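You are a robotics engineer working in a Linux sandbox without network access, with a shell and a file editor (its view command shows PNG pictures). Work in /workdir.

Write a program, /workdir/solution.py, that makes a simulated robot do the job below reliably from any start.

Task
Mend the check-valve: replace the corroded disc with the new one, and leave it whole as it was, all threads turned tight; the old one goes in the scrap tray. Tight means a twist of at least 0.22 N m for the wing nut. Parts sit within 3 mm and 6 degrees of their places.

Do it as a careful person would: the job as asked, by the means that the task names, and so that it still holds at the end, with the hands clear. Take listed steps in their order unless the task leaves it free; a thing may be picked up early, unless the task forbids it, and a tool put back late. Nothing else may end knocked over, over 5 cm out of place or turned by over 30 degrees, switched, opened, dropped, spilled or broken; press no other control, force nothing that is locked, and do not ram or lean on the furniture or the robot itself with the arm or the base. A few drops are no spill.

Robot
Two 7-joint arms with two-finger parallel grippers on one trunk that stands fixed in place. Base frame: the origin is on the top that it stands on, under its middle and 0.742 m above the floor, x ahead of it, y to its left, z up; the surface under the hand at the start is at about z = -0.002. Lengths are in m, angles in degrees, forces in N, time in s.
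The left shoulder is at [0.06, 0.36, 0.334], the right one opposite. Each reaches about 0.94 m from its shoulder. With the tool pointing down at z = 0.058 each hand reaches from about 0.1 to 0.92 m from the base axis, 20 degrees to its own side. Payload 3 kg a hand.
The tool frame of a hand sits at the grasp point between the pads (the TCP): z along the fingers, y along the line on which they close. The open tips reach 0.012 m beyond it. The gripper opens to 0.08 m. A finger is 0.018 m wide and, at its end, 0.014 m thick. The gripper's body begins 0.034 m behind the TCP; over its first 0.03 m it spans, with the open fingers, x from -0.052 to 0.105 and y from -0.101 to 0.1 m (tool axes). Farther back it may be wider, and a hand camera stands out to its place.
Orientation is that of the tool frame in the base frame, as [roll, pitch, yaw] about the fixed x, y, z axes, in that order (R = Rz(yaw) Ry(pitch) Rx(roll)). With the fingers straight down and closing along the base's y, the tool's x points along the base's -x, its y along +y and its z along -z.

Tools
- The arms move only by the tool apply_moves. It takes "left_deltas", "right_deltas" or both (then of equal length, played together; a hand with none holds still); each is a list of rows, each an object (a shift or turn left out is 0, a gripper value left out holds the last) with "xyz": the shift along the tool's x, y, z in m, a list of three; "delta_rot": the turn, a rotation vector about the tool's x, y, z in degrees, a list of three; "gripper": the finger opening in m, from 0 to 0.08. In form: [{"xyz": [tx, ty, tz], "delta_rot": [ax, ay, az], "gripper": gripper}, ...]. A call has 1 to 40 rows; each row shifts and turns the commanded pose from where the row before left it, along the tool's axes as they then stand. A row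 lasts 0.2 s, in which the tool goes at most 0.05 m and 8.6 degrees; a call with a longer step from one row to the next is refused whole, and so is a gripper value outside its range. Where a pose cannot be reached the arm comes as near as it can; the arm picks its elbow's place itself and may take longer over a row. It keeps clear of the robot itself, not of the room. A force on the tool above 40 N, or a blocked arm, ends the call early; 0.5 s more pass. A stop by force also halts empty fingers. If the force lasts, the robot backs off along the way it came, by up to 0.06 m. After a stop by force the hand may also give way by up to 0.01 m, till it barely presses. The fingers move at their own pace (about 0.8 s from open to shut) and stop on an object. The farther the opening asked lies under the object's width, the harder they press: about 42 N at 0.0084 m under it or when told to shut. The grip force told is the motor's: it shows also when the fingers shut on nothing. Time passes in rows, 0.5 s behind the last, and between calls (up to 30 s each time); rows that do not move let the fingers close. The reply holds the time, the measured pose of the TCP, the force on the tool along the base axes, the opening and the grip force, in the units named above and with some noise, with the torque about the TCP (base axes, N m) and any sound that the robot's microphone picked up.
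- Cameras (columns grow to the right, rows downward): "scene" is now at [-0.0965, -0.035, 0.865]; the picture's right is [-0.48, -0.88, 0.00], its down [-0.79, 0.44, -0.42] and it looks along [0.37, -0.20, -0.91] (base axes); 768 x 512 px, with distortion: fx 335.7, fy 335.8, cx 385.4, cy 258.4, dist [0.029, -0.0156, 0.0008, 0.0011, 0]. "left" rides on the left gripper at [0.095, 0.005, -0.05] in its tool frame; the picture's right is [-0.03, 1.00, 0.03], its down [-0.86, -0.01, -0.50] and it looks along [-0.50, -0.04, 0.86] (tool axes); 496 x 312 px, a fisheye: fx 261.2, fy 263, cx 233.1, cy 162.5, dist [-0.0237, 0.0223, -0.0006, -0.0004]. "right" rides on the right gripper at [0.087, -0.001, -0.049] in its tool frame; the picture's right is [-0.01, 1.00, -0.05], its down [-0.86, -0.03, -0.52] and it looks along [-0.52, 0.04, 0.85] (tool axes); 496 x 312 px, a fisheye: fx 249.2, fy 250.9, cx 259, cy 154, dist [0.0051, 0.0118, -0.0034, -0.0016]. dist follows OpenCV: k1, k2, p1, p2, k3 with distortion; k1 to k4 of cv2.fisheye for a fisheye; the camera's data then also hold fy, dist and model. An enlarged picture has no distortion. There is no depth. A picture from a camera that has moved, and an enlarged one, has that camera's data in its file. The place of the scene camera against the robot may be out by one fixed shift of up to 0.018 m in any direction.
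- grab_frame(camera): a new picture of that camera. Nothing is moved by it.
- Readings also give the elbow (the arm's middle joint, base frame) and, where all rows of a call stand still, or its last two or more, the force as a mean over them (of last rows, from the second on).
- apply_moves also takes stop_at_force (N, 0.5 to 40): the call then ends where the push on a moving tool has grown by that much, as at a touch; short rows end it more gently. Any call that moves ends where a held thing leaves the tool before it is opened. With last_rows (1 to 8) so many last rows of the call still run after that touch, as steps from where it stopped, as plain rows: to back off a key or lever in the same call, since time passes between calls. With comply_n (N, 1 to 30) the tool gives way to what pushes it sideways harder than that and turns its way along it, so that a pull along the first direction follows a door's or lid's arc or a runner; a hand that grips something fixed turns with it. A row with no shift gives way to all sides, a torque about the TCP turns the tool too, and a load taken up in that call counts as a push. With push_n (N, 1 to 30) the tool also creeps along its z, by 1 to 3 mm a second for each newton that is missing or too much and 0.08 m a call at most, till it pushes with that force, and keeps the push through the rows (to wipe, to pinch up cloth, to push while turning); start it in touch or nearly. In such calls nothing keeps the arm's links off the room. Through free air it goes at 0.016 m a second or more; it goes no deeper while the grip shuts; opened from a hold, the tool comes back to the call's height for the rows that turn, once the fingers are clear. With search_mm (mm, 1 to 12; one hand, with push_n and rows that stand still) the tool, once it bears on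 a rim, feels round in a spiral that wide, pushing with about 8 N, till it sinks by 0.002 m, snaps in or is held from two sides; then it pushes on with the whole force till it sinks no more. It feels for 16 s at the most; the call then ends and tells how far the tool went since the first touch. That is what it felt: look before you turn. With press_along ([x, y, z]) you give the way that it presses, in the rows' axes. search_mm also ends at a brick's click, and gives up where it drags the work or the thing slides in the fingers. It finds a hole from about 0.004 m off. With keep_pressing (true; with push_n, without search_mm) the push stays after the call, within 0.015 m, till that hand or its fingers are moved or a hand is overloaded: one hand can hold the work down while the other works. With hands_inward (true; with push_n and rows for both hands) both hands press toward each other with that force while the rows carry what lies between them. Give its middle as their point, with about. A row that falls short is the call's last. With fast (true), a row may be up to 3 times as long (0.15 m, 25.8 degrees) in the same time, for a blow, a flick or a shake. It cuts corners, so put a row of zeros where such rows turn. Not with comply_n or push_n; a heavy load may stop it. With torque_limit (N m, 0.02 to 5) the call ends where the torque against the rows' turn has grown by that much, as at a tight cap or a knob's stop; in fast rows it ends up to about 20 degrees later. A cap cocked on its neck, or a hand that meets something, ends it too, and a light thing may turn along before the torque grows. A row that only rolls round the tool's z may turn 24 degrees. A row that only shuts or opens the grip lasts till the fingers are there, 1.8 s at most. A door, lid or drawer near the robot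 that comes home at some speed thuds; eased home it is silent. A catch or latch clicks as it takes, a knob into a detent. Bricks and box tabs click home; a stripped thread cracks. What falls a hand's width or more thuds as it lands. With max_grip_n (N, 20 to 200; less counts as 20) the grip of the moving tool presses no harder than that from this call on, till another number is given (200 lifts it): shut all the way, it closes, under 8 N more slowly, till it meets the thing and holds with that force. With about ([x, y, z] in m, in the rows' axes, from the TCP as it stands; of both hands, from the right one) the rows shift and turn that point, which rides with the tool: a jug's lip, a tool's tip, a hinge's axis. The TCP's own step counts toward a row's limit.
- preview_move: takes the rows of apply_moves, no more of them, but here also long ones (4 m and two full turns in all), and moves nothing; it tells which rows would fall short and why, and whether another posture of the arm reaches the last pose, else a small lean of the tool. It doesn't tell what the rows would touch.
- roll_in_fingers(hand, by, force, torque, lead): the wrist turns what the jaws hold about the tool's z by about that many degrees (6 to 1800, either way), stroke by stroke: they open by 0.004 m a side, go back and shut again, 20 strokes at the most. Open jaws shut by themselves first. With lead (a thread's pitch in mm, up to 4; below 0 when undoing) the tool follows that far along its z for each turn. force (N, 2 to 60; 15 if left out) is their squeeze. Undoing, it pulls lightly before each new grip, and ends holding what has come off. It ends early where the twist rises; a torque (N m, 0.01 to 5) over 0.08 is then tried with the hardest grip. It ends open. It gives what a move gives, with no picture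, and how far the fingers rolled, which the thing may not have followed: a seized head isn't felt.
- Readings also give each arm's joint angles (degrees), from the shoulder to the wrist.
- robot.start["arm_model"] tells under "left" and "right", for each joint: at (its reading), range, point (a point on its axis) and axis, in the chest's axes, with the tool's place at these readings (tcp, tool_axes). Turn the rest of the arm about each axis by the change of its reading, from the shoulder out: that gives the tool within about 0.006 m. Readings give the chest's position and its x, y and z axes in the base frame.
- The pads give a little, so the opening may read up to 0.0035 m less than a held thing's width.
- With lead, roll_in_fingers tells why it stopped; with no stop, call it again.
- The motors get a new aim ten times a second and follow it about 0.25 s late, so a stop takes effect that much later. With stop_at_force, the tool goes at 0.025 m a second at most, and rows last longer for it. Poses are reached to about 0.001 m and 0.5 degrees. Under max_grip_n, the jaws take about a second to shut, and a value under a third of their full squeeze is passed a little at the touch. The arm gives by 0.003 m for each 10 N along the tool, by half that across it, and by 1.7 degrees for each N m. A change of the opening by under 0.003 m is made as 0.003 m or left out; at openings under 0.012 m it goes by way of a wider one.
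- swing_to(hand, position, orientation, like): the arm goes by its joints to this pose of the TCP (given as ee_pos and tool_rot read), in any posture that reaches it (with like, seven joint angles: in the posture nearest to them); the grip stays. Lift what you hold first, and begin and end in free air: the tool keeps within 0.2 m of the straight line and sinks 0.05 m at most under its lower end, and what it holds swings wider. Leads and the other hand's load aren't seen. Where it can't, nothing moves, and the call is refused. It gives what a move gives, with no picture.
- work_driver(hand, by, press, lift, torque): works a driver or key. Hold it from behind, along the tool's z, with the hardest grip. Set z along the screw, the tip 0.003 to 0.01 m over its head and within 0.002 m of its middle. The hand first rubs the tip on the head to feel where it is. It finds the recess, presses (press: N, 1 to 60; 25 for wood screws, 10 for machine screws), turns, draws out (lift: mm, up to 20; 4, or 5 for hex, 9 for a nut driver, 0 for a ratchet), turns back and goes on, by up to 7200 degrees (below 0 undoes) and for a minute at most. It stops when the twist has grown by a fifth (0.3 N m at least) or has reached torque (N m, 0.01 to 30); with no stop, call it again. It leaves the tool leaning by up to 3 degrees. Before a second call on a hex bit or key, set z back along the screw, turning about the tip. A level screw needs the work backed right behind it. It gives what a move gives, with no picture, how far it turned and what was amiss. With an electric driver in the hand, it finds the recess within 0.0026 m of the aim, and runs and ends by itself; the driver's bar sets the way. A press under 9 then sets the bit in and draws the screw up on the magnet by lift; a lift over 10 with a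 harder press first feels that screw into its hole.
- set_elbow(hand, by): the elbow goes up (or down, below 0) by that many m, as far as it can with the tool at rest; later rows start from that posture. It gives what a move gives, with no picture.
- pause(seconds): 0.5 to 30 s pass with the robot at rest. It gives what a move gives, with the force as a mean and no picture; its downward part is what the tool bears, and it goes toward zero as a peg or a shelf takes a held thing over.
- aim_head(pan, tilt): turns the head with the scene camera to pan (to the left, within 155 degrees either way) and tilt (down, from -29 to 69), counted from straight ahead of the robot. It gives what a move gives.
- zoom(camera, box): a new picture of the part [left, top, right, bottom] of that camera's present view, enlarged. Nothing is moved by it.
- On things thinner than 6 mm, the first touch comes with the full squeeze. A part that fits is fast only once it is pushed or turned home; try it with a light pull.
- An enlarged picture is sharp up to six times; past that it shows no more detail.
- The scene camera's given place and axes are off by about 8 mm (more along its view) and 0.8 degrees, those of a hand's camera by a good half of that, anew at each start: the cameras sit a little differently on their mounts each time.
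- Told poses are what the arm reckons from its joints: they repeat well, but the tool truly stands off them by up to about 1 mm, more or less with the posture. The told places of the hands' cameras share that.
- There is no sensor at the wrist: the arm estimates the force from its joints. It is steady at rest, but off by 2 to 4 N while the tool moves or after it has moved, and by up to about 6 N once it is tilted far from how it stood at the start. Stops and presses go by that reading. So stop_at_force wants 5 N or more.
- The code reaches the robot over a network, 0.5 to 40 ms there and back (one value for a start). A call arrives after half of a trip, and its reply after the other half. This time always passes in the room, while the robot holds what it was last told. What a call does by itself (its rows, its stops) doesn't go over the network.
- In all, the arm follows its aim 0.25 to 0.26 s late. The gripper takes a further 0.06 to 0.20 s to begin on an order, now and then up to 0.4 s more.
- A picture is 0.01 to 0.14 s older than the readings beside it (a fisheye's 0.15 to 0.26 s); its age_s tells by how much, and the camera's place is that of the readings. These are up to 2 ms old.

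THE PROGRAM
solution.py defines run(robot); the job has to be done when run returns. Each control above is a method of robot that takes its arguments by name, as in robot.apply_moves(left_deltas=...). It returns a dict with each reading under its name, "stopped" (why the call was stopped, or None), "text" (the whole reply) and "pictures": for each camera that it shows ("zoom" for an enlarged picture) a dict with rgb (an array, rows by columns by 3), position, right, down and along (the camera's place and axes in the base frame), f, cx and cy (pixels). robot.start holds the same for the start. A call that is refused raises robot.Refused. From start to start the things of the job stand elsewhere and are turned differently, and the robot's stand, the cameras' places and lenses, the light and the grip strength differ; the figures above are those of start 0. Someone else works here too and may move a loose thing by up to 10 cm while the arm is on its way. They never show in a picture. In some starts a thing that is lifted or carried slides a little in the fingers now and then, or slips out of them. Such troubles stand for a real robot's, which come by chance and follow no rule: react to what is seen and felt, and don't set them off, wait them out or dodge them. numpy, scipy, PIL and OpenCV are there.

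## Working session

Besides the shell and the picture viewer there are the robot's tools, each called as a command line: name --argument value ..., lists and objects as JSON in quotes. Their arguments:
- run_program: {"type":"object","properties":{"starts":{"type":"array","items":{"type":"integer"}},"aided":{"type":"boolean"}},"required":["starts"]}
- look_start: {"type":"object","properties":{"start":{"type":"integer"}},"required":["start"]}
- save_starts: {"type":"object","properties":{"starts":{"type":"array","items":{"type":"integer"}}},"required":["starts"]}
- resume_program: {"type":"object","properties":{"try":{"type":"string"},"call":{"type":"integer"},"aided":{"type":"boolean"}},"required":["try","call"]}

Start 0 reads:
clock: 0.0
left_ee_pos: [0.5595, -0.0458, 0.3571]
left_tool_rot: [-179.9, 0.1, 180.0]
left_ft_force: [0.0, 0.1, -0.1]
left_torque: [0.0, 0.01, -0.01]
left_gripper_width: 0.0801
left_grip_force: 0.1
left_joint angles: [35.5, 15.8, 4.1, 93.9, -1.2, 70.2, 39.8]
left_elbow: [0.1912, 0.2589, 0.616]
right_ee_pos: [0.4555, -0.4935, 0.3214]
right_tool_rot: [180.0, 0.0, 180.0]
right_ft_force: [0.0, -0.1, 0.0]
right_torque: [0.01, 0.0, 0.0]
right_gripper_width: 0.0801
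right_grip_force: 0.0
right_joint angles: [-19.5, -21.8, 0.8, 143.2, 0.3, 58.6, -18.9]
right_elbow: [0.022, -0.3449, 0.6581]
chest position: [0.0, -0.0001, 0.334]
chest axes: [[1.0, -0.0004, 0.0], [0.0004, 1.0, 0.0], [0.0, 0.0, 1.0]]
head pan, tilt: [-28.8, 65.2]
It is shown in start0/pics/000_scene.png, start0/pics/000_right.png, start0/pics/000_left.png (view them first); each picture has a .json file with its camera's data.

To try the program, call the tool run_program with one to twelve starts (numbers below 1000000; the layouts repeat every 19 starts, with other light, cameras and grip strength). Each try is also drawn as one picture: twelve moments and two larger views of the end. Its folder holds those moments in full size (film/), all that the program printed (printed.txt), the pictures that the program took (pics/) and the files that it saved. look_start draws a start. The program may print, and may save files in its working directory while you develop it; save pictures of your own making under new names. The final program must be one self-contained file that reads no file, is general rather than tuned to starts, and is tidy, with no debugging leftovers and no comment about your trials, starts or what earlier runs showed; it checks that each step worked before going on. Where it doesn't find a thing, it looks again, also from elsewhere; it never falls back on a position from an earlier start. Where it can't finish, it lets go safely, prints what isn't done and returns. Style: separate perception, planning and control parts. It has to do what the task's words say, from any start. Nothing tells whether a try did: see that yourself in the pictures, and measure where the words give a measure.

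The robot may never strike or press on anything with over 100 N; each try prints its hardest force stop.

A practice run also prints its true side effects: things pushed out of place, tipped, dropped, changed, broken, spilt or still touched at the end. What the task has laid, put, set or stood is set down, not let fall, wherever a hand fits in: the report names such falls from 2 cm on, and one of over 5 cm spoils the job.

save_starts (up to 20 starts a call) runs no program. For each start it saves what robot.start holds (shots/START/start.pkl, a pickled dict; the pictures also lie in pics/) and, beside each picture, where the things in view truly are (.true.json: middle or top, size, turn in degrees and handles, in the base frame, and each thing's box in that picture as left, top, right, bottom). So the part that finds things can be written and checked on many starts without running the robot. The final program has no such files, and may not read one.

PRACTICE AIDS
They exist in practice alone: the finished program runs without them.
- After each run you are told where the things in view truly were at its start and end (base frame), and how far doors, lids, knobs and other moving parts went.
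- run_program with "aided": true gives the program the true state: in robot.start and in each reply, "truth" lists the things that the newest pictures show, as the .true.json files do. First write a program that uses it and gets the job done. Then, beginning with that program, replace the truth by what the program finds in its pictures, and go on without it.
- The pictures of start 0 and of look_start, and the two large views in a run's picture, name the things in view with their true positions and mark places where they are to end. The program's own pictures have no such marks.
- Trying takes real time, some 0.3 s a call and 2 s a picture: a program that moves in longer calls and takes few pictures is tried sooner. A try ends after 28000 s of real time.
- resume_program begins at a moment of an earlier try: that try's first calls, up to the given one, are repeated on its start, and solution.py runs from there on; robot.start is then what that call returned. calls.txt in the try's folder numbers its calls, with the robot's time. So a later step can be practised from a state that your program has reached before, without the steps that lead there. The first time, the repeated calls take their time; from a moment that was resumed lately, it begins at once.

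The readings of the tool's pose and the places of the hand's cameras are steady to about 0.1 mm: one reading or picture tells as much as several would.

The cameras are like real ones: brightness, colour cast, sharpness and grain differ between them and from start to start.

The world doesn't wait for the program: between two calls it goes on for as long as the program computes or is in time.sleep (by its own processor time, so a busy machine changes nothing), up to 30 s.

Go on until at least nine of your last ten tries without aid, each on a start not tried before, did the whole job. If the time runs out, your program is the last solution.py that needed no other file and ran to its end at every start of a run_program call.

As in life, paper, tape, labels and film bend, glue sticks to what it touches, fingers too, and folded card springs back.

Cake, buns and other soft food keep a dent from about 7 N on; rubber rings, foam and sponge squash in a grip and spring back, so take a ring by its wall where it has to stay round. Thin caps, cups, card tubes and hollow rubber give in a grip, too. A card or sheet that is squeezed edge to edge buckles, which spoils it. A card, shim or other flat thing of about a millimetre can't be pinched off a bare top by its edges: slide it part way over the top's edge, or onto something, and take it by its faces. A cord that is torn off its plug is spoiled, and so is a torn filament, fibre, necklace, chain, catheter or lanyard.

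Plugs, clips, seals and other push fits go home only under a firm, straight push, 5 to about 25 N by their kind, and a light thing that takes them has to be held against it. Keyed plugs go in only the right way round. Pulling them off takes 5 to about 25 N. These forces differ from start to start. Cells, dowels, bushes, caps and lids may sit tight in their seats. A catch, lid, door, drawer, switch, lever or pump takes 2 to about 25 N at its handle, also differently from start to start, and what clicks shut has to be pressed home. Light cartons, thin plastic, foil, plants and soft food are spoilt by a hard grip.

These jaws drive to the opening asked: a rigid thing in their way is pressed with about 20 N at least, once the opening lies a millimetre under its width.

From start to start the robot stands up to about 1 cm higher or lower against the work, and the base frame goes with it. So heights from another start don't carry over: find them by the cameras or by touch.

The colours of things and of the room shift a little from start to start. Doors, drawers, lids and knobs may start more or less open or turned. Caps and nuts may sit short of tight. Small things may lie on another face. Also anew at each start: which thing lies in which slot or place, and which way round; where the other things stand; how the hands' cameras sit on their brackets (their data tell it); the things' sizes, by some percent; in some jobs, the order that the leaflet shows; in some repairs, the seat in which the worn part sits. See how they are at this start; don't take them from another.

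```bash
cd /workdir; ls -laR . | head -50; cat start0/pics/*.json; nproc; python3 -c "import cv2, scipy, numpy; print(cv2.__version__, scipy.__version__, numpy.__version__)"
```

```text
.:
total 16
drwxr-xr-x  4 agent agent 4096 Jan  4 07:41 .
drwxr-xr-x 22 root  root  4096 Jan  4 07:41 ..
drwxr-xr-x  2 agent agent 4096 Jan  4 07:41 pics
drwxr-xr-x  3 agent agent 4096 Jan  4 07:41 start0

./pics:
total 8
drwxr-xr-x 2 agent agent 4096 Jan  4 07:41 .
drwxr-xr-x 4 agent agent 4096 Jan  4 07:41 ..

./start0:
total 12
drwxr-xr-x 3 agent agent 4096 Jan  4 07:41 .
drwxr-xr-x 4 agent agent 4096 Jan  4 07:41 ..
drwxr-xr-x 2 agent agent 4096 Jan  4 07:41 pics

./start0/pics:
total 932
drwxr-xr-x 2 agent agent   4096 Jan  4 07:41 .
drwxr-xr-x 3 agent agent   4096 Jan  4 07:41 ..
-rw-r--r-- 1 agent agent    276 Jan  1  1970 000_left.json
-rw-r--r-- 1 agent agent 231306 Jan  1  1970 000_left.png
-rw-r--r-- 1 agent agent    276 Jan  1  1970 000_right.json
-rw-r--r-- 1 agent agent 220092 Jan  1  1970 000_right.png
-rw-r--r-- 1 agent agent    274 Jan  1  1970 000_scene.json
-rw-r--r-- 1 agent agent 479149 Jan  1  1970 000_scene.png
{"position": [0.4623, -0.0399, 0.408], "right": [0.0319, 0.999, -0.0323], "down": [0.8634, -0.0113, 0.5043], "along": [0.5034, -0.044, -0.8629], "f": 261.2, "cx": 233.1, "cy": 162.5, "fy": 263.0, "dist": [-0.0237, 0.0223, -0.0006, -0.0004], "model": "fisheye", "age_s": 0.166}{"position": [0.3703, -0.4958, 0.3705], "right": [0.0077, 0.9987, 0.0503], "down": [0.8556, -0.0327, 0.5166], "along": [0.5177, 0.0391, -0.8547], "f": 249.2, "cx": 259.0, "cy": 154.0, "fy": 250.9, "dist": [0.0051, 0.0118, -0.0034, -0.0016], "model": "fisheye", "age_s": 0.195}{"position": [-0.0965, -0.035, 0.865], "right": [-0.4826, -0.8758, 0.0], "down": [-0.7948, 0.438, -0.4202], "along":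 [0.368, -0.2028, -0.9074], "f": 335.7, "cx": 385.4, "cy": 258.4, "fy": 335.8, "dist": [0.029, -0.0156, 0.0008, 0.0011, 0], "model": "radial", "age_s": 0.048}2
4.12.0 1.16.1 2.3.5
```

View /workdir/start0/pics/000_scene.png

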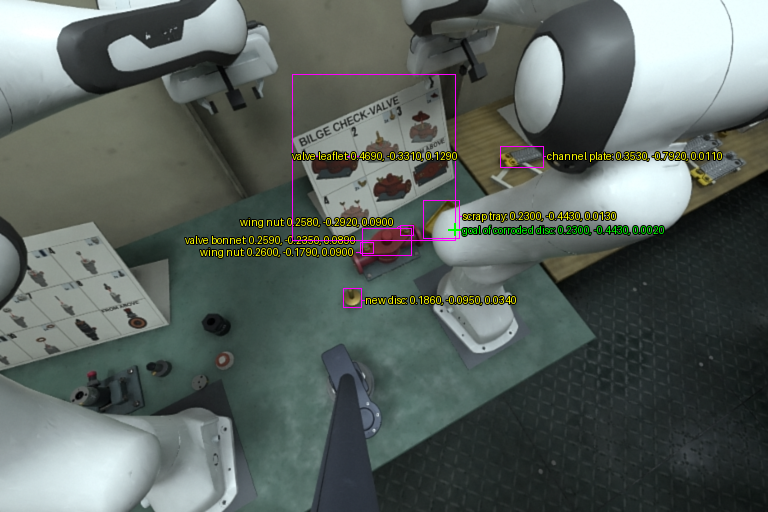

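View /workdir/start0/pics/000_right.png

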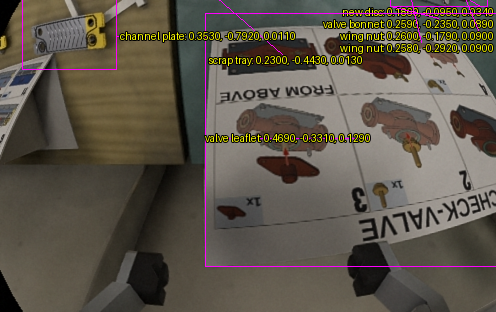

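View /workdir/start0/pics/000_left.png

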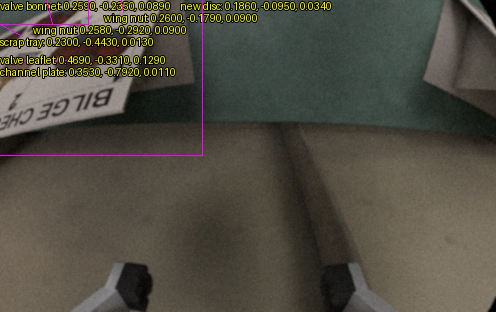

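save_starts --starts '[0,1,2,3,4,5,6,7,8,9,10,11,12,13,14,15,16,17,18]'

```text
shots/0: start.pkl, pics/000_scene.true.json, pics/000_right.true.json, pics/000_left.true.json
shots/1: start.pkl, pics/000_scene.true.json, pics/000_right.true.json, pics/000_left.true.json
shots/2: start.pkl, pics/000_scene.true.json, pics/000_right.true.json, pics/000_left.true.json
shots/3: start.pkl, pics/000_scene.true.json, pics/000_right.true.json, pics/000_left.true.json
shots/4: start.pkl, pics/000_scene.true.json, pics/000_right.true.json, pics/000_left.true.json
shots/5: start.pkl, pics/000_scene.true.json, pics/000_right.true.json, pics/000_left.true.json
shots/6: start.pkl, pics/000_scene.true.json, pics/000_right.true.json, pics/000_left.true.json
shots/7: start.pkl, pics/000_scene.true.json, pics/000_right.true.json, pics/000_left.true.json
shots/8: start.pkl, pics/000_scene.true.json, pics/000_right.true.json, pics/000_left.true.json
shots/9: start.pkl, pics/000_scene.true.json, pics/000_right.true.json, pics/000_left.true.json
shots/10: start.pkl, pics/000_scene.true.json, pics/000_right.true.json, pics/000_left.true.json
shots/11: start.pkl, pics/000_scene.true.json, pics/000_right.true.json, pics/000_left.true.json
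shots/12: start.pkl, pics/000_scene.true.json, pics/000_right.true.json, pics/000_left.true.json
shots/13: start.pkl, pics/000_scene.true.json, pics/000_right.true.json, pics/000_left.true.json
shots/14: start.pkl, pics/000_scene.true.json, pics/000_right.true.json, pics/000_left.true.json
shots/15: start.pkl, pics/000_scene.true.json, pics/000_right.true.json, pics/000_left.true.json
shots/16: start.pkl, pics/000_scene.true.json, pics/000_right.true.json, pics/000_left.true.json
shots/17: start.pkl, pics/000_scene.true.json, pics/000_right.true.json, pics/000_left.true.json
shots/18: start.pkl, pics/000_scene.true.json, pics/000_right.true.json, pics/000_left.true.json
```

look_start --start 1

```text
clock: 0.0
left_ee_pos: [0.4759, -0.0927, 0.3772]
left_tool_rot: [-180.0, -0.1, -179.9]
left_ft_force: [-0.3, -0.1, 0.1]
left_torque: [0.0, -0.02, -0.01]
left_gripper_width: 0.08
left_grip_force: 0.1
left_joint angles: [43.0, 10.2, 4.8, 98.7, -0.8, 71.2, 48.0]
left_elbow: [0.1549, 0.262, 0.6299]
right_ee_pos: [0.4004, -0.5019, 0.3629]
right_tool_rot: [-180.0, 0.0, -179.9]
right_ft_force: [0.0, 0.0, -0.1]
right_torque: [0.0, -0.01, 0.0]
right_gripper_width: 0.08
right_grip_force: 0.0
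right_joint angles: [-21.9, -33.4, -0.6, 146.3, -0.4, 67.1, -22.3]
right_elbow: [-0.0378, -0.322, 0.643]
chest position: [-0.0002, -0.0001, 0.3341]
chest axes: [[1.0, 0.0004, 0.0], [-0.0004, 1.0, 0.0], [0.0, 0.0, 1.0]]
head pan, tilt: [-40.6, 52.8]
pictures: runs/002_start1/pics/000_scene.png, runs/002_start1/pics/000_right.png, runs/002_start1/pics/000_left.png
```

```bash
cd /workdir; cat shots/0/pics/000_scene.true.json; echo; python3 -c "
import pickle
d=pickle.load(open('shots/0/start.pkl','rb'))
for k,v in d.items():
    if k=='pictures':
        for c,p in v.items(): print(c,{a:(b if a!='rgb' else b.shape) for a,b in p.items()})
    else: print(k,repr(v))
"
```

```text
{"time_s": 0.0, "things": [{"name": "new disc", "centre": [0.186, -0.095, 0.034], "size": [0.047, 0.047, 0.072], "yaw": 173.0, "tilt": 0, "foot_top_z": [-0.002, 0.07], "box": [343, 288, 361, 307]}, {"name": "valve bonnet", "centre": [0.259, -0.235, 0.089], "size": [0.138, 0.07, 0.044], "yaw": -91.0, "tilt": 0, "foot_top_z": [0.067, 0.111], "box": [362, 228, 411, 255]}, {"name": "wing nut", "centre": [0.26, -0.179, 0.09], "size": [0.035, 0.017, 0.022], "yaw": -91.0, "tilt": 0, "foot_top_z": [0.079, 0.101], "box": [360, 242, 373, 253]}, {"name": "wing nut", "centre": [0.258, -0.292, 0.09], "size": [0.035, 0.017, 0.022], "yaw": -91.0, "tilt": 0, "foot_top_z": [0.079, 0.101], "box": [400, 225, 413, 235]}, {"name": "scrap tray", "top": [0.23, -0.443, 0.002], "size": [0.118, 0.141], "yaw": -66.0}, {"name": "valve leaflet", "centre": [0.469, -0.331, 0.129], "size": [0.412, 0.189, 0.26], "yaw": -86.0, "tilt": 0, "foot_top_z": [-0.002, 0.259], "box": [292, 74, 455, 240]}, {"name": "scrap tray", "centre": [0.23, -0.443, 0.013], "size": [0.124, 0.146, 0.029], "yaw": -66.0, "tilt": 0, "foot_top_z": [-0.002, 0.027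], "box": [423, 200, 459, 238]}, {"name": "channel plate", "centre": [0.353, -0.792, 0.011], "size": [0.177, 0.054, 0.004], "yaw": -96.0, "tilt": 7, "foot_top_z": [-0.002, 0.024], "box": [500, 146, 543, 167]}]}
stopped None
text 'clock: 0.0\nleft_ee_pos: [0.5595, -0.0458, 0.3571]\nleft_tool_rot: [-179.9, 0.1, 180.0]\nleft_ft_force: [0.0, 0.1, -0.1]\nleft_torque: [0.0, 0.01, -0.01]\nleft_gripper_width: 0.0801\nleft_grip_force: 0.1\nleft_joint angles: [35.5, 15.8, 4.1, 93.9, -1.2, 70.2, 39.8]\nleft_elbow: [0.1912, 0.2589, 0.616]\nright_ee_pos: [0.4555, -0.4935, 0.3214]\nright_tool_rot: [180.0, 0.0, 180.0]\nright_ft_force: [0.0, -0.1, 0.0]\nright_torque: [0.01, 0.0, 0.0]\nright_gripper_width: 0.0801\nright_grip_force: 0.0\nright_joint angles: [-19.5, -21.8, 0.8, 143.2, 0.3, 58.6, -18.9]\nright_elbow: [0.022, -0.3449, 0.6581]\nchest position: [0.0, -0.0001, 0.334]\nchest axes: [[1.0, -0.0004, 0.0], [0.0004, 1.0, 0.0], [0.0, 0.0, 1.0]]\nhead pan, tilt: [-28.8, 65.2]'
clock 0.0
left_ee_pos [0.5595, -0.0458, 0.3571]
left_tool_rot [-179.9, 0.1, 180.0]
left_ft_force [0.0, 0.1, -0.1]
left_torque [0.0, 0.01, -0.01]
left_gripper_width 0.0801
left_grip_force 0.1
left_joint angles [35.5, 15.8, 4.1, 93.9, -1.2, 70.2, 39.8]
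left_elbow [0.1912, 0.2589, 0.616]
right_ee_pos [0.4555, -0.4935, 0.3214]
right_tool_rot [180.0, 0.0, 180.0]
right_ft_force [0.0, -0.1, 0.0]
right_torque [0.01, 0.0, 0.0]
right_gripper_width 0.0801
right_grip_force 0.0
right_joint angles [-19.5, -21.8, 0.8, 143.2, 0.3, 58.6, -18.9]
right_elbow [0.022, -0.3449, 0.6581]
chest position [0.0, -0.0001, 0.334]
chest axes [[1.0, -0.0004, 0.0], [0.0004, 1.0, 0.0], [0.0, 0.0, 1.0]]
head pan, tilt [-28.8, 65.2]
scene {'position': array([-0.0965, -0.035 ,  0.865 ]), 'right': array([-0.4826, -0.8758,  0.    ]), 'down': array([-0.7948,  0.438 , -0.4202]), 'along': array([ 0.368 , -0.2028, -0.9074]), 'f': 335.7, 'cx': 385.4, 'cy': 258.4, 'fy': 335.8, 'dist': array([ 0.029 , -0.0156,  0.0008,  0.0011,  0.    ]), 'model': 'radial', 'age_s': 0.048, 'rgb': (512, 768, 3)}
right {'position': array([ 0.3703, -0.4958,  0.3705]), 'right': array([0.0077, 0.9987, 0.0503]), 'down': array([ 0.8556, -0.0327,  0.5166]), 'along': array([ 0.5177,  0.0391, -0.8547]), 'f': 249.2, 'cx': 259.0, 'cy': 154.0, 'fy': 250.9, 'dist': array([ 0.0051,  0.0118, -0.0034, -0.0016]), 'model': 'fisheye', 'age_s': 0.195, 'rgb': (312, 496, 3)}
left {'position': array([ 0.4623, -0.0399,  0.408 ]), 'right': array([ 0.0319,  0.999 , -0.0323]), 'down': array([ 0.8634, -0.0113,  0.5043]), 'along': array([ 0.5034, -0.044 , -0.8629]), 'f': 261.2, 'cx': 233.1, 'cy': 162.5, 'fy': 263.0, 'dist': array([-0.0237,  0.0223, -0.0006, -0.0004]), 'model': 'fisheye', 'age_s': 0.166, 'rgb': (312, 496, 3)}
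arm_model {'left': {'at': [35.51, 15.85, 4.05, 93.87, -1.16, 70.18, 39.85], 'range': [[-164.0, 164.0], [-99.0, 99.0], [-164.0, 164.0], [6.0, 174.0], [-164.0, 164.0], [-33.0, 179.0], [-209.0, 119.0]], 'point': [[0.06, 0.36, 0.0], [0.06, 0.36, 0.0], [0.1302, 0.3099, 0.304], [0.1913, 0.2591, 0.2815], [0.4915, 0.0112, 0.2299], [0.4915, 0.0112, 0.2299], [0.5593, -0.0453, 0.1231]], 'axis': [[0.0, 0.0, -1.0], [0.5809, 0.814, 0.0], [-0.2223, 0.1587, -0.962], [0.6348, 0.7725, -0.0193], [-0.7233, 0.6028, 0.3368], [0.6402, 0.7682, -0.0002], [-0.0018, 0.0017, 1.0]], 'slides': [False, False, False, False, False, False, False], 'tcp': [0.5595, -0.0455, 0.0231], 'tool_axes': [[-1.0, -0.0008, -0.0018], [-0.0008, 1.0, -0.0017], [0.0018, -0.0017, -1.0]]}, 'right': {'at': [-19.49, -21.83, 0.84, 143.24, 0.31, 58.6, -18.89], 'range': [[-164.0, 164.0], [-99.0, 99.0], [-164.0, 164.0], [6.0, 174.0], [-164.0, 164.0], [-33.0, 179.0], [-209.0, 119.0]], 'point': [[0.06, -0.36, 0.0], [0.06, -0.36, 0.0], [-0.0508, -0.3208, 0.2934], [0.0218, -0.3452, 0.3241], [0.3727, -0.4648, 0.1943], [0.3727, -0.4648, 0.1943], [0.456, -0.4933, 0.0873]], 'axis': [[0.0, 0.0, 1.0], [0.3336, 0.9427, 0.0], [-0.3505, 0.124, 0.9283], [0.3207, 0.9472, -0.0055], [0.8074, -0.2764, -0.5212], [0.3234, 0.9463, -0.0009], [-0.0005, -0.0008, -1.0]], 'slides': [False, False, False, False, False, False, False], 'tcp': [0.4559, -0.4934, -0.0127], 'tool_axes': [[-1.0, -0.0005, 0.0005], [-0.0005, 1.0, -0.0008], [-0.0005, -0.0008, -1.0]]}}
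```

View /workdir/runs/002_start1/pics/000_scene.png

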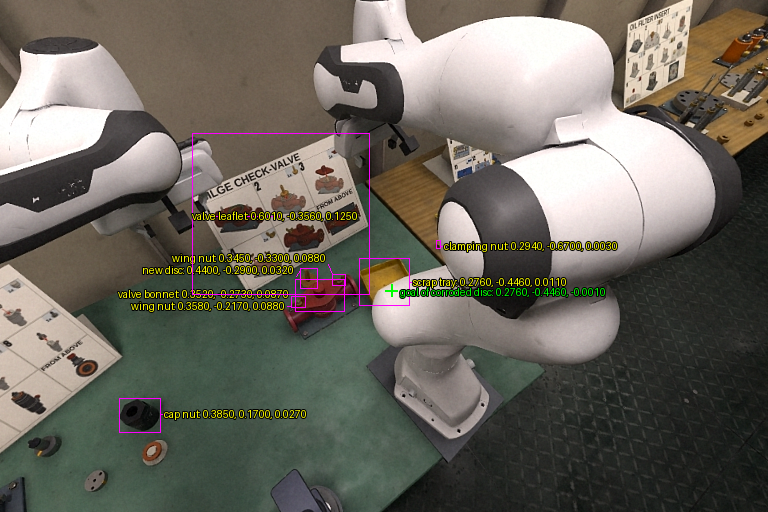

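```bash
cd /workdir; cat > tab.py <<'E'
import pickle,json,sys,glob,os
for s in sorted(int(x) for x in os.listdir('shots')):
    d=pickle.load(open(f'shots/{s}/start.pkl','rb'))
    print('---',s,d['left_ee_pos'],d['right_ee_pos'],d['head pan, tilt'], d['pictures']['scene']['position'])
    seen=set()
    for c in ['scene','right','left']:
        for t in json.load(open(f'shots/{s}/pics/000_{c}.true.json'))['things']:
            k=(t['name'],str(t.get('centre',t.get('top'))))
            if k in seen or 'top' in t: continue
            seen.add(k)
            print('   ',t['name'],t.get('centre',t.get('top')),t['size'],t['yaw'],t.get('tilt'),t.get('foot_top_z'))
E
python3 tab.py
python3 -c "
import pickle,numpy as np,cv2
for k in range(0,20,4):
    ims=[pickle.load(open(f'shots/{min(s,18)}/start.pkl','rb'))['pictures']['scene']['rgb'] for s in range(k,k+4)]
    cv2.imwrite(f'pics/m{k}.png',np.vstack([np.hstack(ims[:2]),np.hstack(ims[2:])])[:,:,::-1])
"
```

```text
--- 0 [0.5595, -0.0458, 0.3571] [0.4555, -0.4935, 0.3214] [-28.8, 65.2] [-0.0965 -0.035   0.865 ]
    new disc [0.186, -0.095, 0.034] [0.047, 0.047, 0.072] 173.0 0 [-0.002, 0.07]
    valve bonnet [0.259, -0.235, 0.089] [0.138, 0.07, 0.044] -91.0 0 [0.067, 0.111]
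    wing nut [0.26, -0.179, 0.09] [0.035, 0.017, 0.022] -91.0 0 [0.079, 0.101]
    wing nut [0.258, -0.292, 0.09] [0.035, 0.017, 0.022] -91.0 0 [0.079, 0.101]
    valve leaflet [0.469, -0.331, 0.129] [0.412, 0.189, 0.26] -86.0 0 [-0.002, 0.259]
    scrap tray [0.23, -0.443, 0.013] [0.124, 0.146, 0.029] -66.0 0 [-0.002, 0.027]
    channel plate [0.353, -0.792, 0.011] [0.177, 0.054, 0.004] -96.0 7 [-0.002, 0.024]
--- 1 [0.4759, -0.0927, 0.3772] [0.4004, -0.5019, 0.3629] [-40.6, 52.8] [-0.0904 -0.0596  0.8828]
    new disc [0.44, -0.29, 0.032] [0.047, 0.047, 0.073] -161.0 0 [-0.005, 0.068]
    valve bonnet [0.352, -0.273, 0.087] [0.139, 0.071, 0.044] -97.0 0 [0.065, 0.109]
    wing nut [0.358, -0.217, 0.088] [0.035, 0.017, 0.023] -97.0 0 [0.077, 0.099]
    wing nut [0.345, -0.33, 0.088] [0.035, 0.017, 0.023] -97.0 0 [0.077, 0.099]
    valve leaflet [0.601, -0.356, 0.125] [0.409, 0.188, 0.259] -94.0 0 [-0.005, 0.254]
    scrap tray [0.276, -0.446, 0.011] [0.126, 0.153, 0.031] -108.0 0 [-0.005, 0.027]
    clamping nut [0.294, -0.67, 0.003] [0.026, 0.026, 0.016] -118.0 0 [-0.005, 0.011]
    clamping nut [0.228, -0.682, 0.003] [0.026, 0.026, 0.016] -118.0 0 [-0.005, 0.011]
    cap nut [0.385, 0.17, 0.027] [0.048, 0.047, 0.064] -102.0 0 [-0.005, 0.059]
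--- 2 [0.5595, -0.0847, 0.3058] [0.4011, -0.4736, 0.3688] [-31.8, 58.6] [-0.0894 -0.0437  0.8739]
    new disc [0.361, -0.157, 0.029] [0.045, 0.045, 0.07] -102.0 0 [-0.006, 0.064]
    valve bonnet [0.315, -0.302, 0.082] [0.134, 0.068, 0.043] -87.0 0 [0.061, 0.103]
    wing nut [0.313, -0.247, 0.085] [0.034, 0.016, 0.022] 171.0 0 [0.074, 0.096]
    wing nut [0.318, -0.357, 0.085] [0.034, 0.016, 0.022] 148.0 0 [0.074, 0.096]
    valve leaflet [0.55, -0.384, 0.132] [0.439, 0.201, 0.277] -85.0 0 [-0.006, 0.271]
    scrap tray [0.3, -0.479, 0.009] [0.126, 0.151, 0.031] -88.0 0 [-0.006, 0.024]
    clamping nut [0.337, -0.716, 0.002] [0.026, 0.026, 0.016] -64.0 0 [-0.006, 0.01]
--- 3 [0.5074, -0.0987, 0.3334] [0.4127, -0.5575, 0.336] [-31.7, 60.4] [-0.0916 -0.0421  0.8713]
    new disc [0.387, -0.114, 0.026] [0.045, 0.045, 0.07] -1.0 0 [-0.009, 0.061]
    valve bonnet [0.319, -0.259, 0.08] [0.134, 0.068, 0.042] -88.0 1 [0.058, 0.103]
    wing nut [0.318, -0.204, 0.082] [0.034, 0.016, 0.022] 104.0 0 [0.071, 0.093]
    wing nut [0.321, -0.313, 0.08] [0.034, 0.016, 0.022] -88.0 0 [0.069, 0.091]
    valve leaflet [0.542, -0.25, 0.116] [0.394, 0.181, 0.249] -89.0 0 [-0.009, 0.24]
    scrap tray [0.274, -0.417, 0.006] [0.113, 0.149, 0.029] -96.0 0 [-0.009, 0.02]
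    clamping nut [0.243, -0.668, -0.001] [0.026, 0.026, 0.016] -79.0 0 [-0.009, 0.007]
    channel plate [0.435, -0.775, 0.007] [0.183, 0.056, 0.004] -86.0 0 [0.005, 0.009]
    channel plate [0.263, -0.782, 0.007] [0.183, 0.056, 0.004] -98.0 0 [0.005, 0.009]
    plate rest [0.277, -0.789, -0.002] [0.129, 0.355, 0.014] -87.0 0 [-0.009, 0.005]
    channel plate [0.325, -0.825, 0.007] [0.183, 0.056, 0.004] -95.0 0 [0.005, 0.009]
    clamping nut [0.165, -0.677, -0.001] [0.026, 0.026, 0.016] -59.0 0 [-0.009, 0.007]
--- 4 [0.6176, -0.0782, 0.3123] [0.3489, -0.5211, 0.3743] [-27.7, 58.7] [-0.0866 -0.0385  0.8738]
    new disc [0.351, -0.175, 0.027] [0.046, 0.046, 0.07] 66.0 0 [-0.008, 0.062]
    valve bonnet [0.361, -0.35, 0.081] [0.135, 0.068, 0.043] -95.0 0 [0.059, 0.103]
    wing nut [0.365, -0.295, 0.082] [0.034, 0.016, 0.022] 137.0 0 [0.071, 0.093]
    wing nut [0.356, -0.405, 0.081] [0.034, 0.016, 0.022] -95.0 0 [0.07, 0.092]
    valve leaflet [0.613, -0.326, 0.129] [0.433, 0.198, 0.273] -95.0 0 [-0.008, 0.265]
    scrap tray [0.384, -0.57, 0.008] [0.128, 0.157, 0.032] -97.0 0 [-0.008, 0.024]
    clamping nut [0.274, -0.753, 0.0] [0.026, 0.026, 0.016] -122.0 0 [-0.008, 0.008]
--- 5 [0.6069, -0.0019, 0.3123] [0.3405, -0.4115, 0.3027] [-40.9, 55.5] [-0.0937 -0.0573  0.8785]
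    new disc [0.347, -0.097, 0.027] [0.046, 0.046, 0.071] 105.0 0 [-0.008, 0.062]
    valve bonnet [0.361, -0.264, 0.081] [0.136, 0.069, 0.043] -86.0 0 [0.059, 0.102]
    wing nut [0.356, -0.208, 0.083] [0.034, 0.016, 0.022] 52.0 0 [0.072, 0.094]
    wing nut [0.365, -0.319, 0.083] [0.034, 0.016, 0.022] 16.0 0 [0.072, 0.094]
    scrap tray [0.326, -0.48, 0.008] [0.118, 0.148, 0.032] -97.0 0 [-0.008, 0.024]
    valve leaflet [0.564, -0.322, 0.131] [0.442, 0.203, 0.279] -80.0 0 [-0.008, 0.271]
    clamping nut [0.324, -0.687, 0.0] [0.026, 0.026, 0.016] -41.0 0 [-0.008, 0.008]
    clamping nut [0.237, -0.69, 0.0] [0.026, 0.026, 0.016] -91.0 0 [-0.008, 0.008]
--- 6 [0.5656, -0.0545, 0.3638] [0.3792, -0.3966, 0.379] [-38.6, 63.0] [-0.1006 -0.0474  0.8677]
    new disc [0.27, -0.073, 0.033] [0.046, 0.046, 0.071] -179.0 0 [-0.002, 0.068]
    valve bonnet [0.345, -0.24, 0.087] [0.135, 0.069, 0.043] -83.0 0 [0.066, 0.108]
    wing nut [0.339, -0.185, 0.09] [0.034, 0.016, 0.022] -167.0 0 [0.079, 0.101]
    wing nut [0.352, -0.294, 0.09] [0.034, 0.016, 0.022] -38.0 0 [0.08, 0.101]
    valve leaflet [0.594, -0.218, 0.134] [0.43, 0.197, 0.271] -85.0 0 [-0.002, 0.269]
    scrap tray [0.259, -0.447, 0.012] [0.122, 0.149, 0.029] -134.0 0 [-0.002, 0.027]
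    clamping nut [0.317, -0.625, 0.006] [0.026, 0.026, 0.016] -128.0 0 [-0.002, 0.014]
--- 7 [0.5498, -0.09, 0.3658] [0.343, -0.4081, 0.3665] [-29.0, 60.5] [-0.09   -0.0387  0.8712]
    new disc [0.184, -0.199, 0.036] [0.047, 0.047, 0.072] -119.0 0 [0.0, 0.072]
    valve bonnet [0.378, -0.2, 0.091] [0.139, 0.07, 0.044] -84.0 0 [0.069, 0.113]
    wing nut [0.372, -0.143, 0.093] [0.035, 0.017, 0.022] -169.0 0 [0.082, 0.104]
    wing nut [0.384, -0.256, 0.094] [0.035, 0.017, 0.022] 150.0 0 [0.083, 0.105]
    valve leaflet [0.608, -0.264, 0.127] [0.405, 0.186, 0.256] -96.0 0 [0.0, 0.255]
    scrap tray [0.354, -0.438, 0.015] [0.122, 0.14, 0.03] -41.0 0 [0.0, 0.029]
    clamping nut [0.335, -0.612, 0.008] [0.026, 0.026, 0.016] -85.0 0 [0.0, 0.016]
    clamping nut [0.276, -0.616, 0.008] [0.026, 0.026, 0.016] -47.0 0 [0.0, 0.016]
--- 8 [0.6408, -0.0075, 0.2786] [0.3714, -0.469, 0.2885] [-24.7, 61.6] [-0.0888 -0.0327  0.8697]
    new disc [0.264, -0.146, 0.027] [0.045, 0.045, 0.07] -137.0 0 [-0.008, 0.062]
    valve bonnet [0.371, -0.196, 0.082] [0.134, 0.068, 0.043] -86.0 1 [0.059, 0.104]
    wing nut [0.367, -0.141, 0.082] [0.034, 0.016, 0.022] -86.0 0 [0.071, 0.092]
    wing nut [0.375, -0.251, 0.084] [0.034, 0.016, 0.022] 166.0 0 [0.073, 0.095]
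    scrap tray [0.331, -0.417, 0.006] [0.121, 0.147, 0.028] -65.0 0 [-0.008, 0.02]
    clamping nut [0.42, -0.609, 0.0] [0.026, 0.026, 0.016] -130.0 0 [-0.008, 0.008]
    clamping nut [0.291, -0.605, 0.0] [0.026, 0.026, 0.016] -71.0 0 [-0.008, 0.008]
    valve leaflet [0.591, -0.296, 0.123] [0.414, 0.19, 0.262] -98.0 0 [-0.008, 0.254]
    channel plate [0.381, -0.754, 0.008] [0.187, 0.057, 0.004] -86.0 0 [0.006, 0.011]
    channel plate [0.464, -0.747, 0.008] [0.187, 0.057, 0.004] -86.0 8 [-0.008, 0.024]
    channel plate [0.297, -0.76, 0.008] [0.187, 0.057, 0.004] -86.0 0 [0.006, 0.011]
    channel plate [0.192, -0.708, 0.006] [0.187, 0.057, 0.004] -83.0 7 [-0.008, 0.019]
    plate rest [0.339, -0.8, -0.001] [0.116, 0.318, 0.014] -94.0 0 [-0.008, 0.006]
--- 9 [0.5641, -0.019, 0.2845] [0.4139, -0.529, 0.2872] [-51.6, 52.2] [-0.1026 -0.0724  0.8837]
    new disc [0.405, -0.091, 0.027] [0.047, 0.047, 0.072] -158.0 0 [-0.008, 0.063]
    valve bonnet [0.404, -0.222, 0.083] [0.138, 0.07, 0.044] -85.0 1 [0.06, 0.107]
    wing nut [0.399, -0.166, 0.083] [0.035, 0.017, 0.022] -85.0 0 [0.072, 0.094]
    wing nut [0.409, -0.278, 0.085] [0.035, 0.017, 0.022] -178.0 0 [0.074, 0.097]
    valve leaflet [0.638, -0.092, 0.121] [0.41, 0.188, 0.259] -89.0 0 [-0.008, 0.25]
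    scrap tray [0.356, -0.437, 0.006] [0.127, 0.153, 0.03] -64.0 0 [-0.008, 0.021]
    clamping nut [0.417, -0.645, 0.0] [0.026, 0.026, 0.016] -92.0 0 [-0.008, 0.008]
    clamping nut [0.349, -0.646, 0.0] [0.026, 0.026, 0.016] -76.0 0 [-0.008, 0.008]
    channel plate [0.411, -0.78, 0.008] [0.19, 0.058, 0.004] -93.0 0 [0.006, 0.01]
    channel plate [0.335, -0.788, 0.008] [0.19, 0.058, 0.004] -85.0 0 [0.006, 0.01]
    channel plate [0.531, -0.775, 0.008] [0.19, 0.058, 0.004] -85.0 0 [0.006, 0.01]
    plate rest [0.386, -0.803, -0.001] [0.127, 0.349, 0.014] -88.0 0 [-0.008, 0.006]
    channel plate [0.275, -0.805, 0.008] [0.19, 0.058, 0.004] -85.0 0 [0.006, 0.01]
--- 10 [0.5603, -0.096, 0.2821] [0.4145, -0.5516, 0.3701] [-54.9, 63.1] [-0.1163 -0.0621  0.8677]
    new disc [0.239, -0.171, 0.029] [0.047, 0.047, 0.072] 147.0 0 [-0.008, 0.065]
    valve bonnet [0.342, -0.281, 0.084] [0.139, 0.07, 0.044] -95.0 1 [0.061, 0.107]
    wing nut [0.347, -0.225, 0.085] [0.035, 0.017, 0.023] -95.0 0 [0.073, 0.096]
    wing nut [0.336, -0.338, 0.086] [0.035, 0.017, 0.023] 162.0 0 [0.074, 0.097]
    valve leaflet [0.563, -0.19, 0.127] [0.427, 0.196, 0.27] -93.0 0 [-0.008, 0.262]
    scrap tray [0.254, -0.472, 0.008] [0.112, 0.154, 0.031] -102.0 0 [-0.008, 0.023]
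    clamping nut [0.25, -0.653, 0.0] [0.026, 0.026, 0.016] -91.0 0 [-0.008, 0.008]
    cap nut [0.427, 0.216, 0.021] [0.043, 0.042, 0.057] -134.0 0 [-0.008, 0.05]
    channel plate [0.373, -0.806, 0.002] [0.199, 0.061, 0.004] -113.0 4 [-0.008, 0.012]
--- 11 [0.5692, -0.0131, 0.3097] [0.4124, -0.5058, 0.3781] [-36.2, 56.8] [-0.0907 -0.0506  0.8765]
    new disc [0.485, -0.258, 0.028] [0.048, 0.048, 0.074] -71.0 0 [-0.009, 0.065]
    valve bonnet [0.356, -0.297, 0.085] [0.141, 0.072, 0.045] -96.0 1 [0.061, 0.108]
    wing nut [0.362, -0.24, 0.085] [0.036, 0.017, 0.023] -96.0 0 [0.073, 0.096]
    wing nut [0.349, -0.355, 0.086] [0.036, 0.017, 0.023] -37.0 0 [0.075, 0.098]
    cap nut [0.423, 0.202, 0.023] [0.048, 0.047, 0.064] -83.0 0 [-0.009, 0.055]
    scrap tray [0.364, -0.522, 0.006] [0.123, 0.152, 0.03] -140.0 0 [-0.009, 0.021]
    valve leaflet [0.608, -0.326, 0.116] [0.395, 0.181, 0.25] -96.0 0 [-0.009, 0.241]
    copper ring [0.353, 0.225, 0.01] [0.035, 0.035, 0.004] -96.0 0 [0.008, 0.012]
    nozzle [0.49, 0.302, 0.021] [0.035, 0.035, 0.06] -170.0 0 [-0.009, 0.051]
    ring peg [0.353, 0.225, 0.002] [0.047, 0.047, 0.022] -96.0 0 [-0.009, 0.013]
    clamping nut [0.275, -0.702, -0.001] [0.026, 0.026, 0.016] -88.0 0 [-0.009, 0.007]
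--- 12 [0.5574, -0.0519, 0.3175] [0.3542, -0.4655, 0.3424] [-43.5, 62.2] [-0.1039 -0.0533  0.8689]
    new disc [0.172, -0.201, 0.03] [0.046, 0.046, 0.071] 89.0 0 [-0.006, 0.065]
    valve bonnet [0.353, -0.282, 0.084] [0.136, 0.069, 0.043] -85.0 0 [0.062, 0.105]
    wing nut [0.348, -0.227, 0.084] [0.034, 0.016, 0.022] -85.0 0 [0.073, 0.095]
    wing nut [0.358, -0.337, 0.085] [0.034, 0.016, 0.022] 12.0 0 [0.074, 0.096]
    valve leaflet [0.551, -0.304, 0.119] [0.393, 0.18, 0.248] -101.0 0 [-0.006, 0.243]
    scrap tray [0.256, -0.52, 0.008] [0.122, 0.146, 0.028] -107.0 0 [-0.006, 0.023]
    clamping nut [0.357, -0.692, 0.002] [0.026, 0.026, 0.016] -59.0 0 [-0.006, 0.01]
    clamping nut [0.24, -0.701, 0.002] [0.026, 0.026, 0.016] -85.0 0 [-0.006, 0.01]
--- 13 [0.4831, -0.0444, 0.3816] [0.3729, -0.4769, 0.2773] [-32.0, 60.9] [-0.0925 -0.0421  0.8707]
    new disc [0.244, -0.171, 0.035] [0.047, 0.047, 0.072] -103.0 0 [-0.001, 0.071]
    valve bonnet [0.386, -0.25, 0.09] [0.138, 0.07, 0.044] -90.0 0 [0.068, 0.112]
    wing nut [0.386, -0.194, 0.091] [0.035, 0.017, 0.022] -90.0 0 [0.08, 0.102]
    wing nut [0.386, -0.307, 0.091] [0.035, 0.017, 0.022] -90.0 0 [0.08, 0.102]
    scrap tray [0.365, -0.427, 0.014] [0.111, 0.16, 0.03] -96.0 0 [-0.001, 0.029]
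    clamping nut [0.282, -0.665, 0.007] [0.026, 0.026, 0.016] -67.0 0 [-0.001, 0.015]
    clamping nut [0.219, -0.658, 0.007] [0.026, 0.026, 0.016] -81.0 0 [-0.001, 0.015]
    valve leaflet [0.633, -0.291, 0.129] [0.41, 0.188, 0.259] -91.0 0 [-0.001, 0.258]
    channel plate [0.356, -0.808, 0.015] [0.19, 0.058, 0.004] -90.0 0 [0.013, 0.017]
    channel plate [0.443, -0.807, 0.014] [0.19, 0.058, 0.004] -90.0 7 [-0.001, 0.028]
    cap nut [0.402, 0.201, 0.029] [0.045, 0.044, 0.06] -84.0 0 [-0.001, 0.059]
    channel plate [0.268, -0.808, 0.015] [0.19, 0.058, 0.004] -90.0 0 [0.013, 0.017]
--- 14 [0.5903, -0.0211, 0.3221] [0.3693, -0.3866, 0.3713] [-34.9, 58.5] [-0.0918 -0.0476  0.874 ]
    new disc [0.454, -0.182, 0.03] [0.045, 0.045, 0.069] -79.0 0 [-0.004, 0.065]
    valve bonnet [0.367, -0.239, 0.083] [0.132, 0.067, 0.042] -89.0 0 [0.062, 0.104]
    wing nut [0.366, -0.185, 0.085] [0.033, 0.016, 0.021] -165.0 0 [0.074, 0.095]
    wing nut [0.368, -0.293, 0.085] [0.033, 0.016, 0.021] -32.0 0 [0.074, 0.096]
    valve leaflet [0.588, -0.147, 0.121] [0.397, 0.182, 0.251] -85.0 0 [-0.004, 0.247]
    scrap tray [0.314, -0.415, 0.01] [0.115, 0.156, 0.029] -109.0 0 [-0.004, 0.025]
    clamping nut [0.364, -0.637, 0.004] [0.026, 0.026, 0.016] -99.0 0 [-0.004, 0.012]
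--- 15 [0.5577, -0.046, 0.3609] [0.3449, -0.4395, 0.3446] [-30.9, 63.6] [-0.0956 -0.0385  0.867 ]
    new disc [0.166, -0.073, 0.028] [0.046, 0.046, 0.072] 167.0 0 [-0.007, 0.064]
    valve bonnet [0.363, -0.201, 0.083] [0.137, 0.07, 0.043] -84.0 0 [0.061, 0.105]
    wing nut [0.357, -0.145, 0.085] [0.035, 0.016, 0.022] -25.0 0 [0.074, 0.096]
    wing nut [0.369, -0.256, 0.086] [0.035, 0.016, 0.022] -73.0 0 [0.075, 0.098]
    scrap tray [0.383, -0.441, 0.008] [0.113, 0.147, 0.03] -105.0 0 [-0.007, 0.023]
    valve leaflet [0.585, -0.306, 0.124] [0.414, 0.19, 0.262] -88.0 0 [-0.007, 0.254]
    clamping nut [0.311, -0.608, 0.001] [0.026, 0.026, 0.016] -56.0 0 [-0.007, 0.009]
    clamping nut [0.401, -0.604, 0.001] [0.026, 0.026, 0.016] -59.0 0 [-0.007, 0.009]
--- 16 [0.5979, -0.0256, 0.3364] [0.3653, -0.5639, 0.3015] [-25.1, 57.8] [-0.0836 -0.0358  0.8752]
    new disc [0.39, -0.115, 0.034] [0.048, 0.048, 0.074] -131.0 0 [-0.002, 0.071]
    valve bonnet [0.374, -0.329, 0.091] [0.141, 0.072, 0.045] -86.0 1 [0.067, 0.115]
    wing nut [0.37, -0.271, 0.093] [0.036, 0.017, 0.023] 60.0 0 [0.082, 0.105]
    wing nut [0.378, -0.386, 0.091] [0.036, 0.017, 0.023] -86.0 0 [0.08, 0.103]
    scrap tray [0.345, -0.519, 0.011] [0.115, 0.14, 0.028] -112.0 0 [-0.002, 0.025]
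    valve leaflet [0.594, -0.436, 0.125] [0.404, 0.185, 0.255] -81.0 0 [-0.002, 0.253]
    clamping nut [0.293, -0.736, 0.006] [0.026, 0.026, 0.016] -101.0 0 [-0.002, 0.014]
    clamping nut [0.235, -0.743, 0.006] [0.026, 0.026, 0.016] -86.0 0 [-0.002, 0.014]
    channel plate [0.29, -0.854, 0.014] [0.186, 0.057, 0.004] -87.0 0 [0.012, 0.016]
    channel plate [0.398, -0.875, 0.014] [0.186, 0.057, 0.004] -98.0 0 [0.012, 0.016]
    plate rest [0.379, -0.878, 0.005] [0.129, 0.355, 0.015] -64.0 0 [-0.002, 0.012]
    channel plate [0.496, -0.864, 0.014] [0.186, 0.057, 0.004] -73.0 0 [0.012, 0.016]
--- 17 [0.5262, -0.0946, 0.285] [0.3951, -0.4804, 0.3238] [-34.6, 60.7] [-0.0944 -0.0453  0.8709]
    new disc [0.425, -0.285, 0.025] [0.044, 0.044, 0.068] 59.0 0 [-0.009, 0.06]
    valve bonnet [0.357, -0.264, 0.078] [0.131, 0.067, 0.042] -95.0 0 [0.057, 0.098]
    wing nut [0.362, -0.211, 0.079] [0.033, 0.016, 0.021] -95.0 0 [0.068, 0.089]
    wing nut [0.353, -0.318, 0.079] [0.033, 0.016, 0.021] -95.0 0 [0.068, 0.089]
    valve leaflet [0.605, -0.301, 0.131] [0.443, 0.203, 0.28] -96.0 0 [-0.009, 0.271]
    scrap tray [0.29, -0.428, 0.005] [0.116, 0.15, 0.028] -106.0 0 [-0.009, 0.019]
    clamping nut [0.287, -0.664, -0.001] [0.026, 0.026, 0.016] -82.0 0 [-0.009, 0.007]
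    clamping nut [0.229, -0.655, -0.001] [0.026, 0.026, 0.016] -99.0 0 [-0.009, 0.007]
    cap nut [0.449, 0.241, 0.023] [0.048, 0.047, 0.064] -99.0 0 [-0.009, 0.055]
--- 18 [0.6122, -0.041, 0.2974] [0.4674, -0.4738, 0.3413] [-33.1, 63.2] [-0.0965 -0.0414  0.8676]
    new disc [0.221, -0.051, 0.036] [0.048, 0.048, 0.074] 150.0 0 [0.0, 0.073]
    valve bonnet [0.382, -0.186, 0.093] [0.142, 0.072, 0.045] -85.0 0 [0.07, 0.115]
    wing nut [0.377, -0.128, 0.096] [0.036, 0.017, 0.023] 109.0 0 [0.084, 0.107]
    wing nut [0.387, -0.244, 0.095] [0.036, 0.017, 0.023] 155.0 0 [0.083, 0.106]
    valve leaflet [0.628, -0.163, 0.123] [0.39, 0.179, 0.246] -86.0 0 [0.0, 0.246]
    scrap tray [0.438, -0.349, 0.015] [0.124, 0.152, 0.032] -59.0 0 [0.0, 0.031]
    clamping nut [0.409, -0.599, 0.008] [0.026, 0.026, 0.016] -121.0 0 [0.0, 0.016]
    clamping nut [0.284, -0.595, 0.008] [0.026, 0.026, 0.016] -38.0 0 [0.0, 0.016]
    channel plate [0.397, -0.744, 0.015] [0.186, 0.057, 0.004] -85.0 0 [0.014, 0.017]
    channel plate [0.492, -0.754, 0.015] [0.186, 0.057, 0.004] -102.0 0 [0.014, 0.017]
    channel plate [0.326, -0.728, 0.015] [0.186, 0.057, 0.004] -81.0 0 [0.014, 0.017]
```

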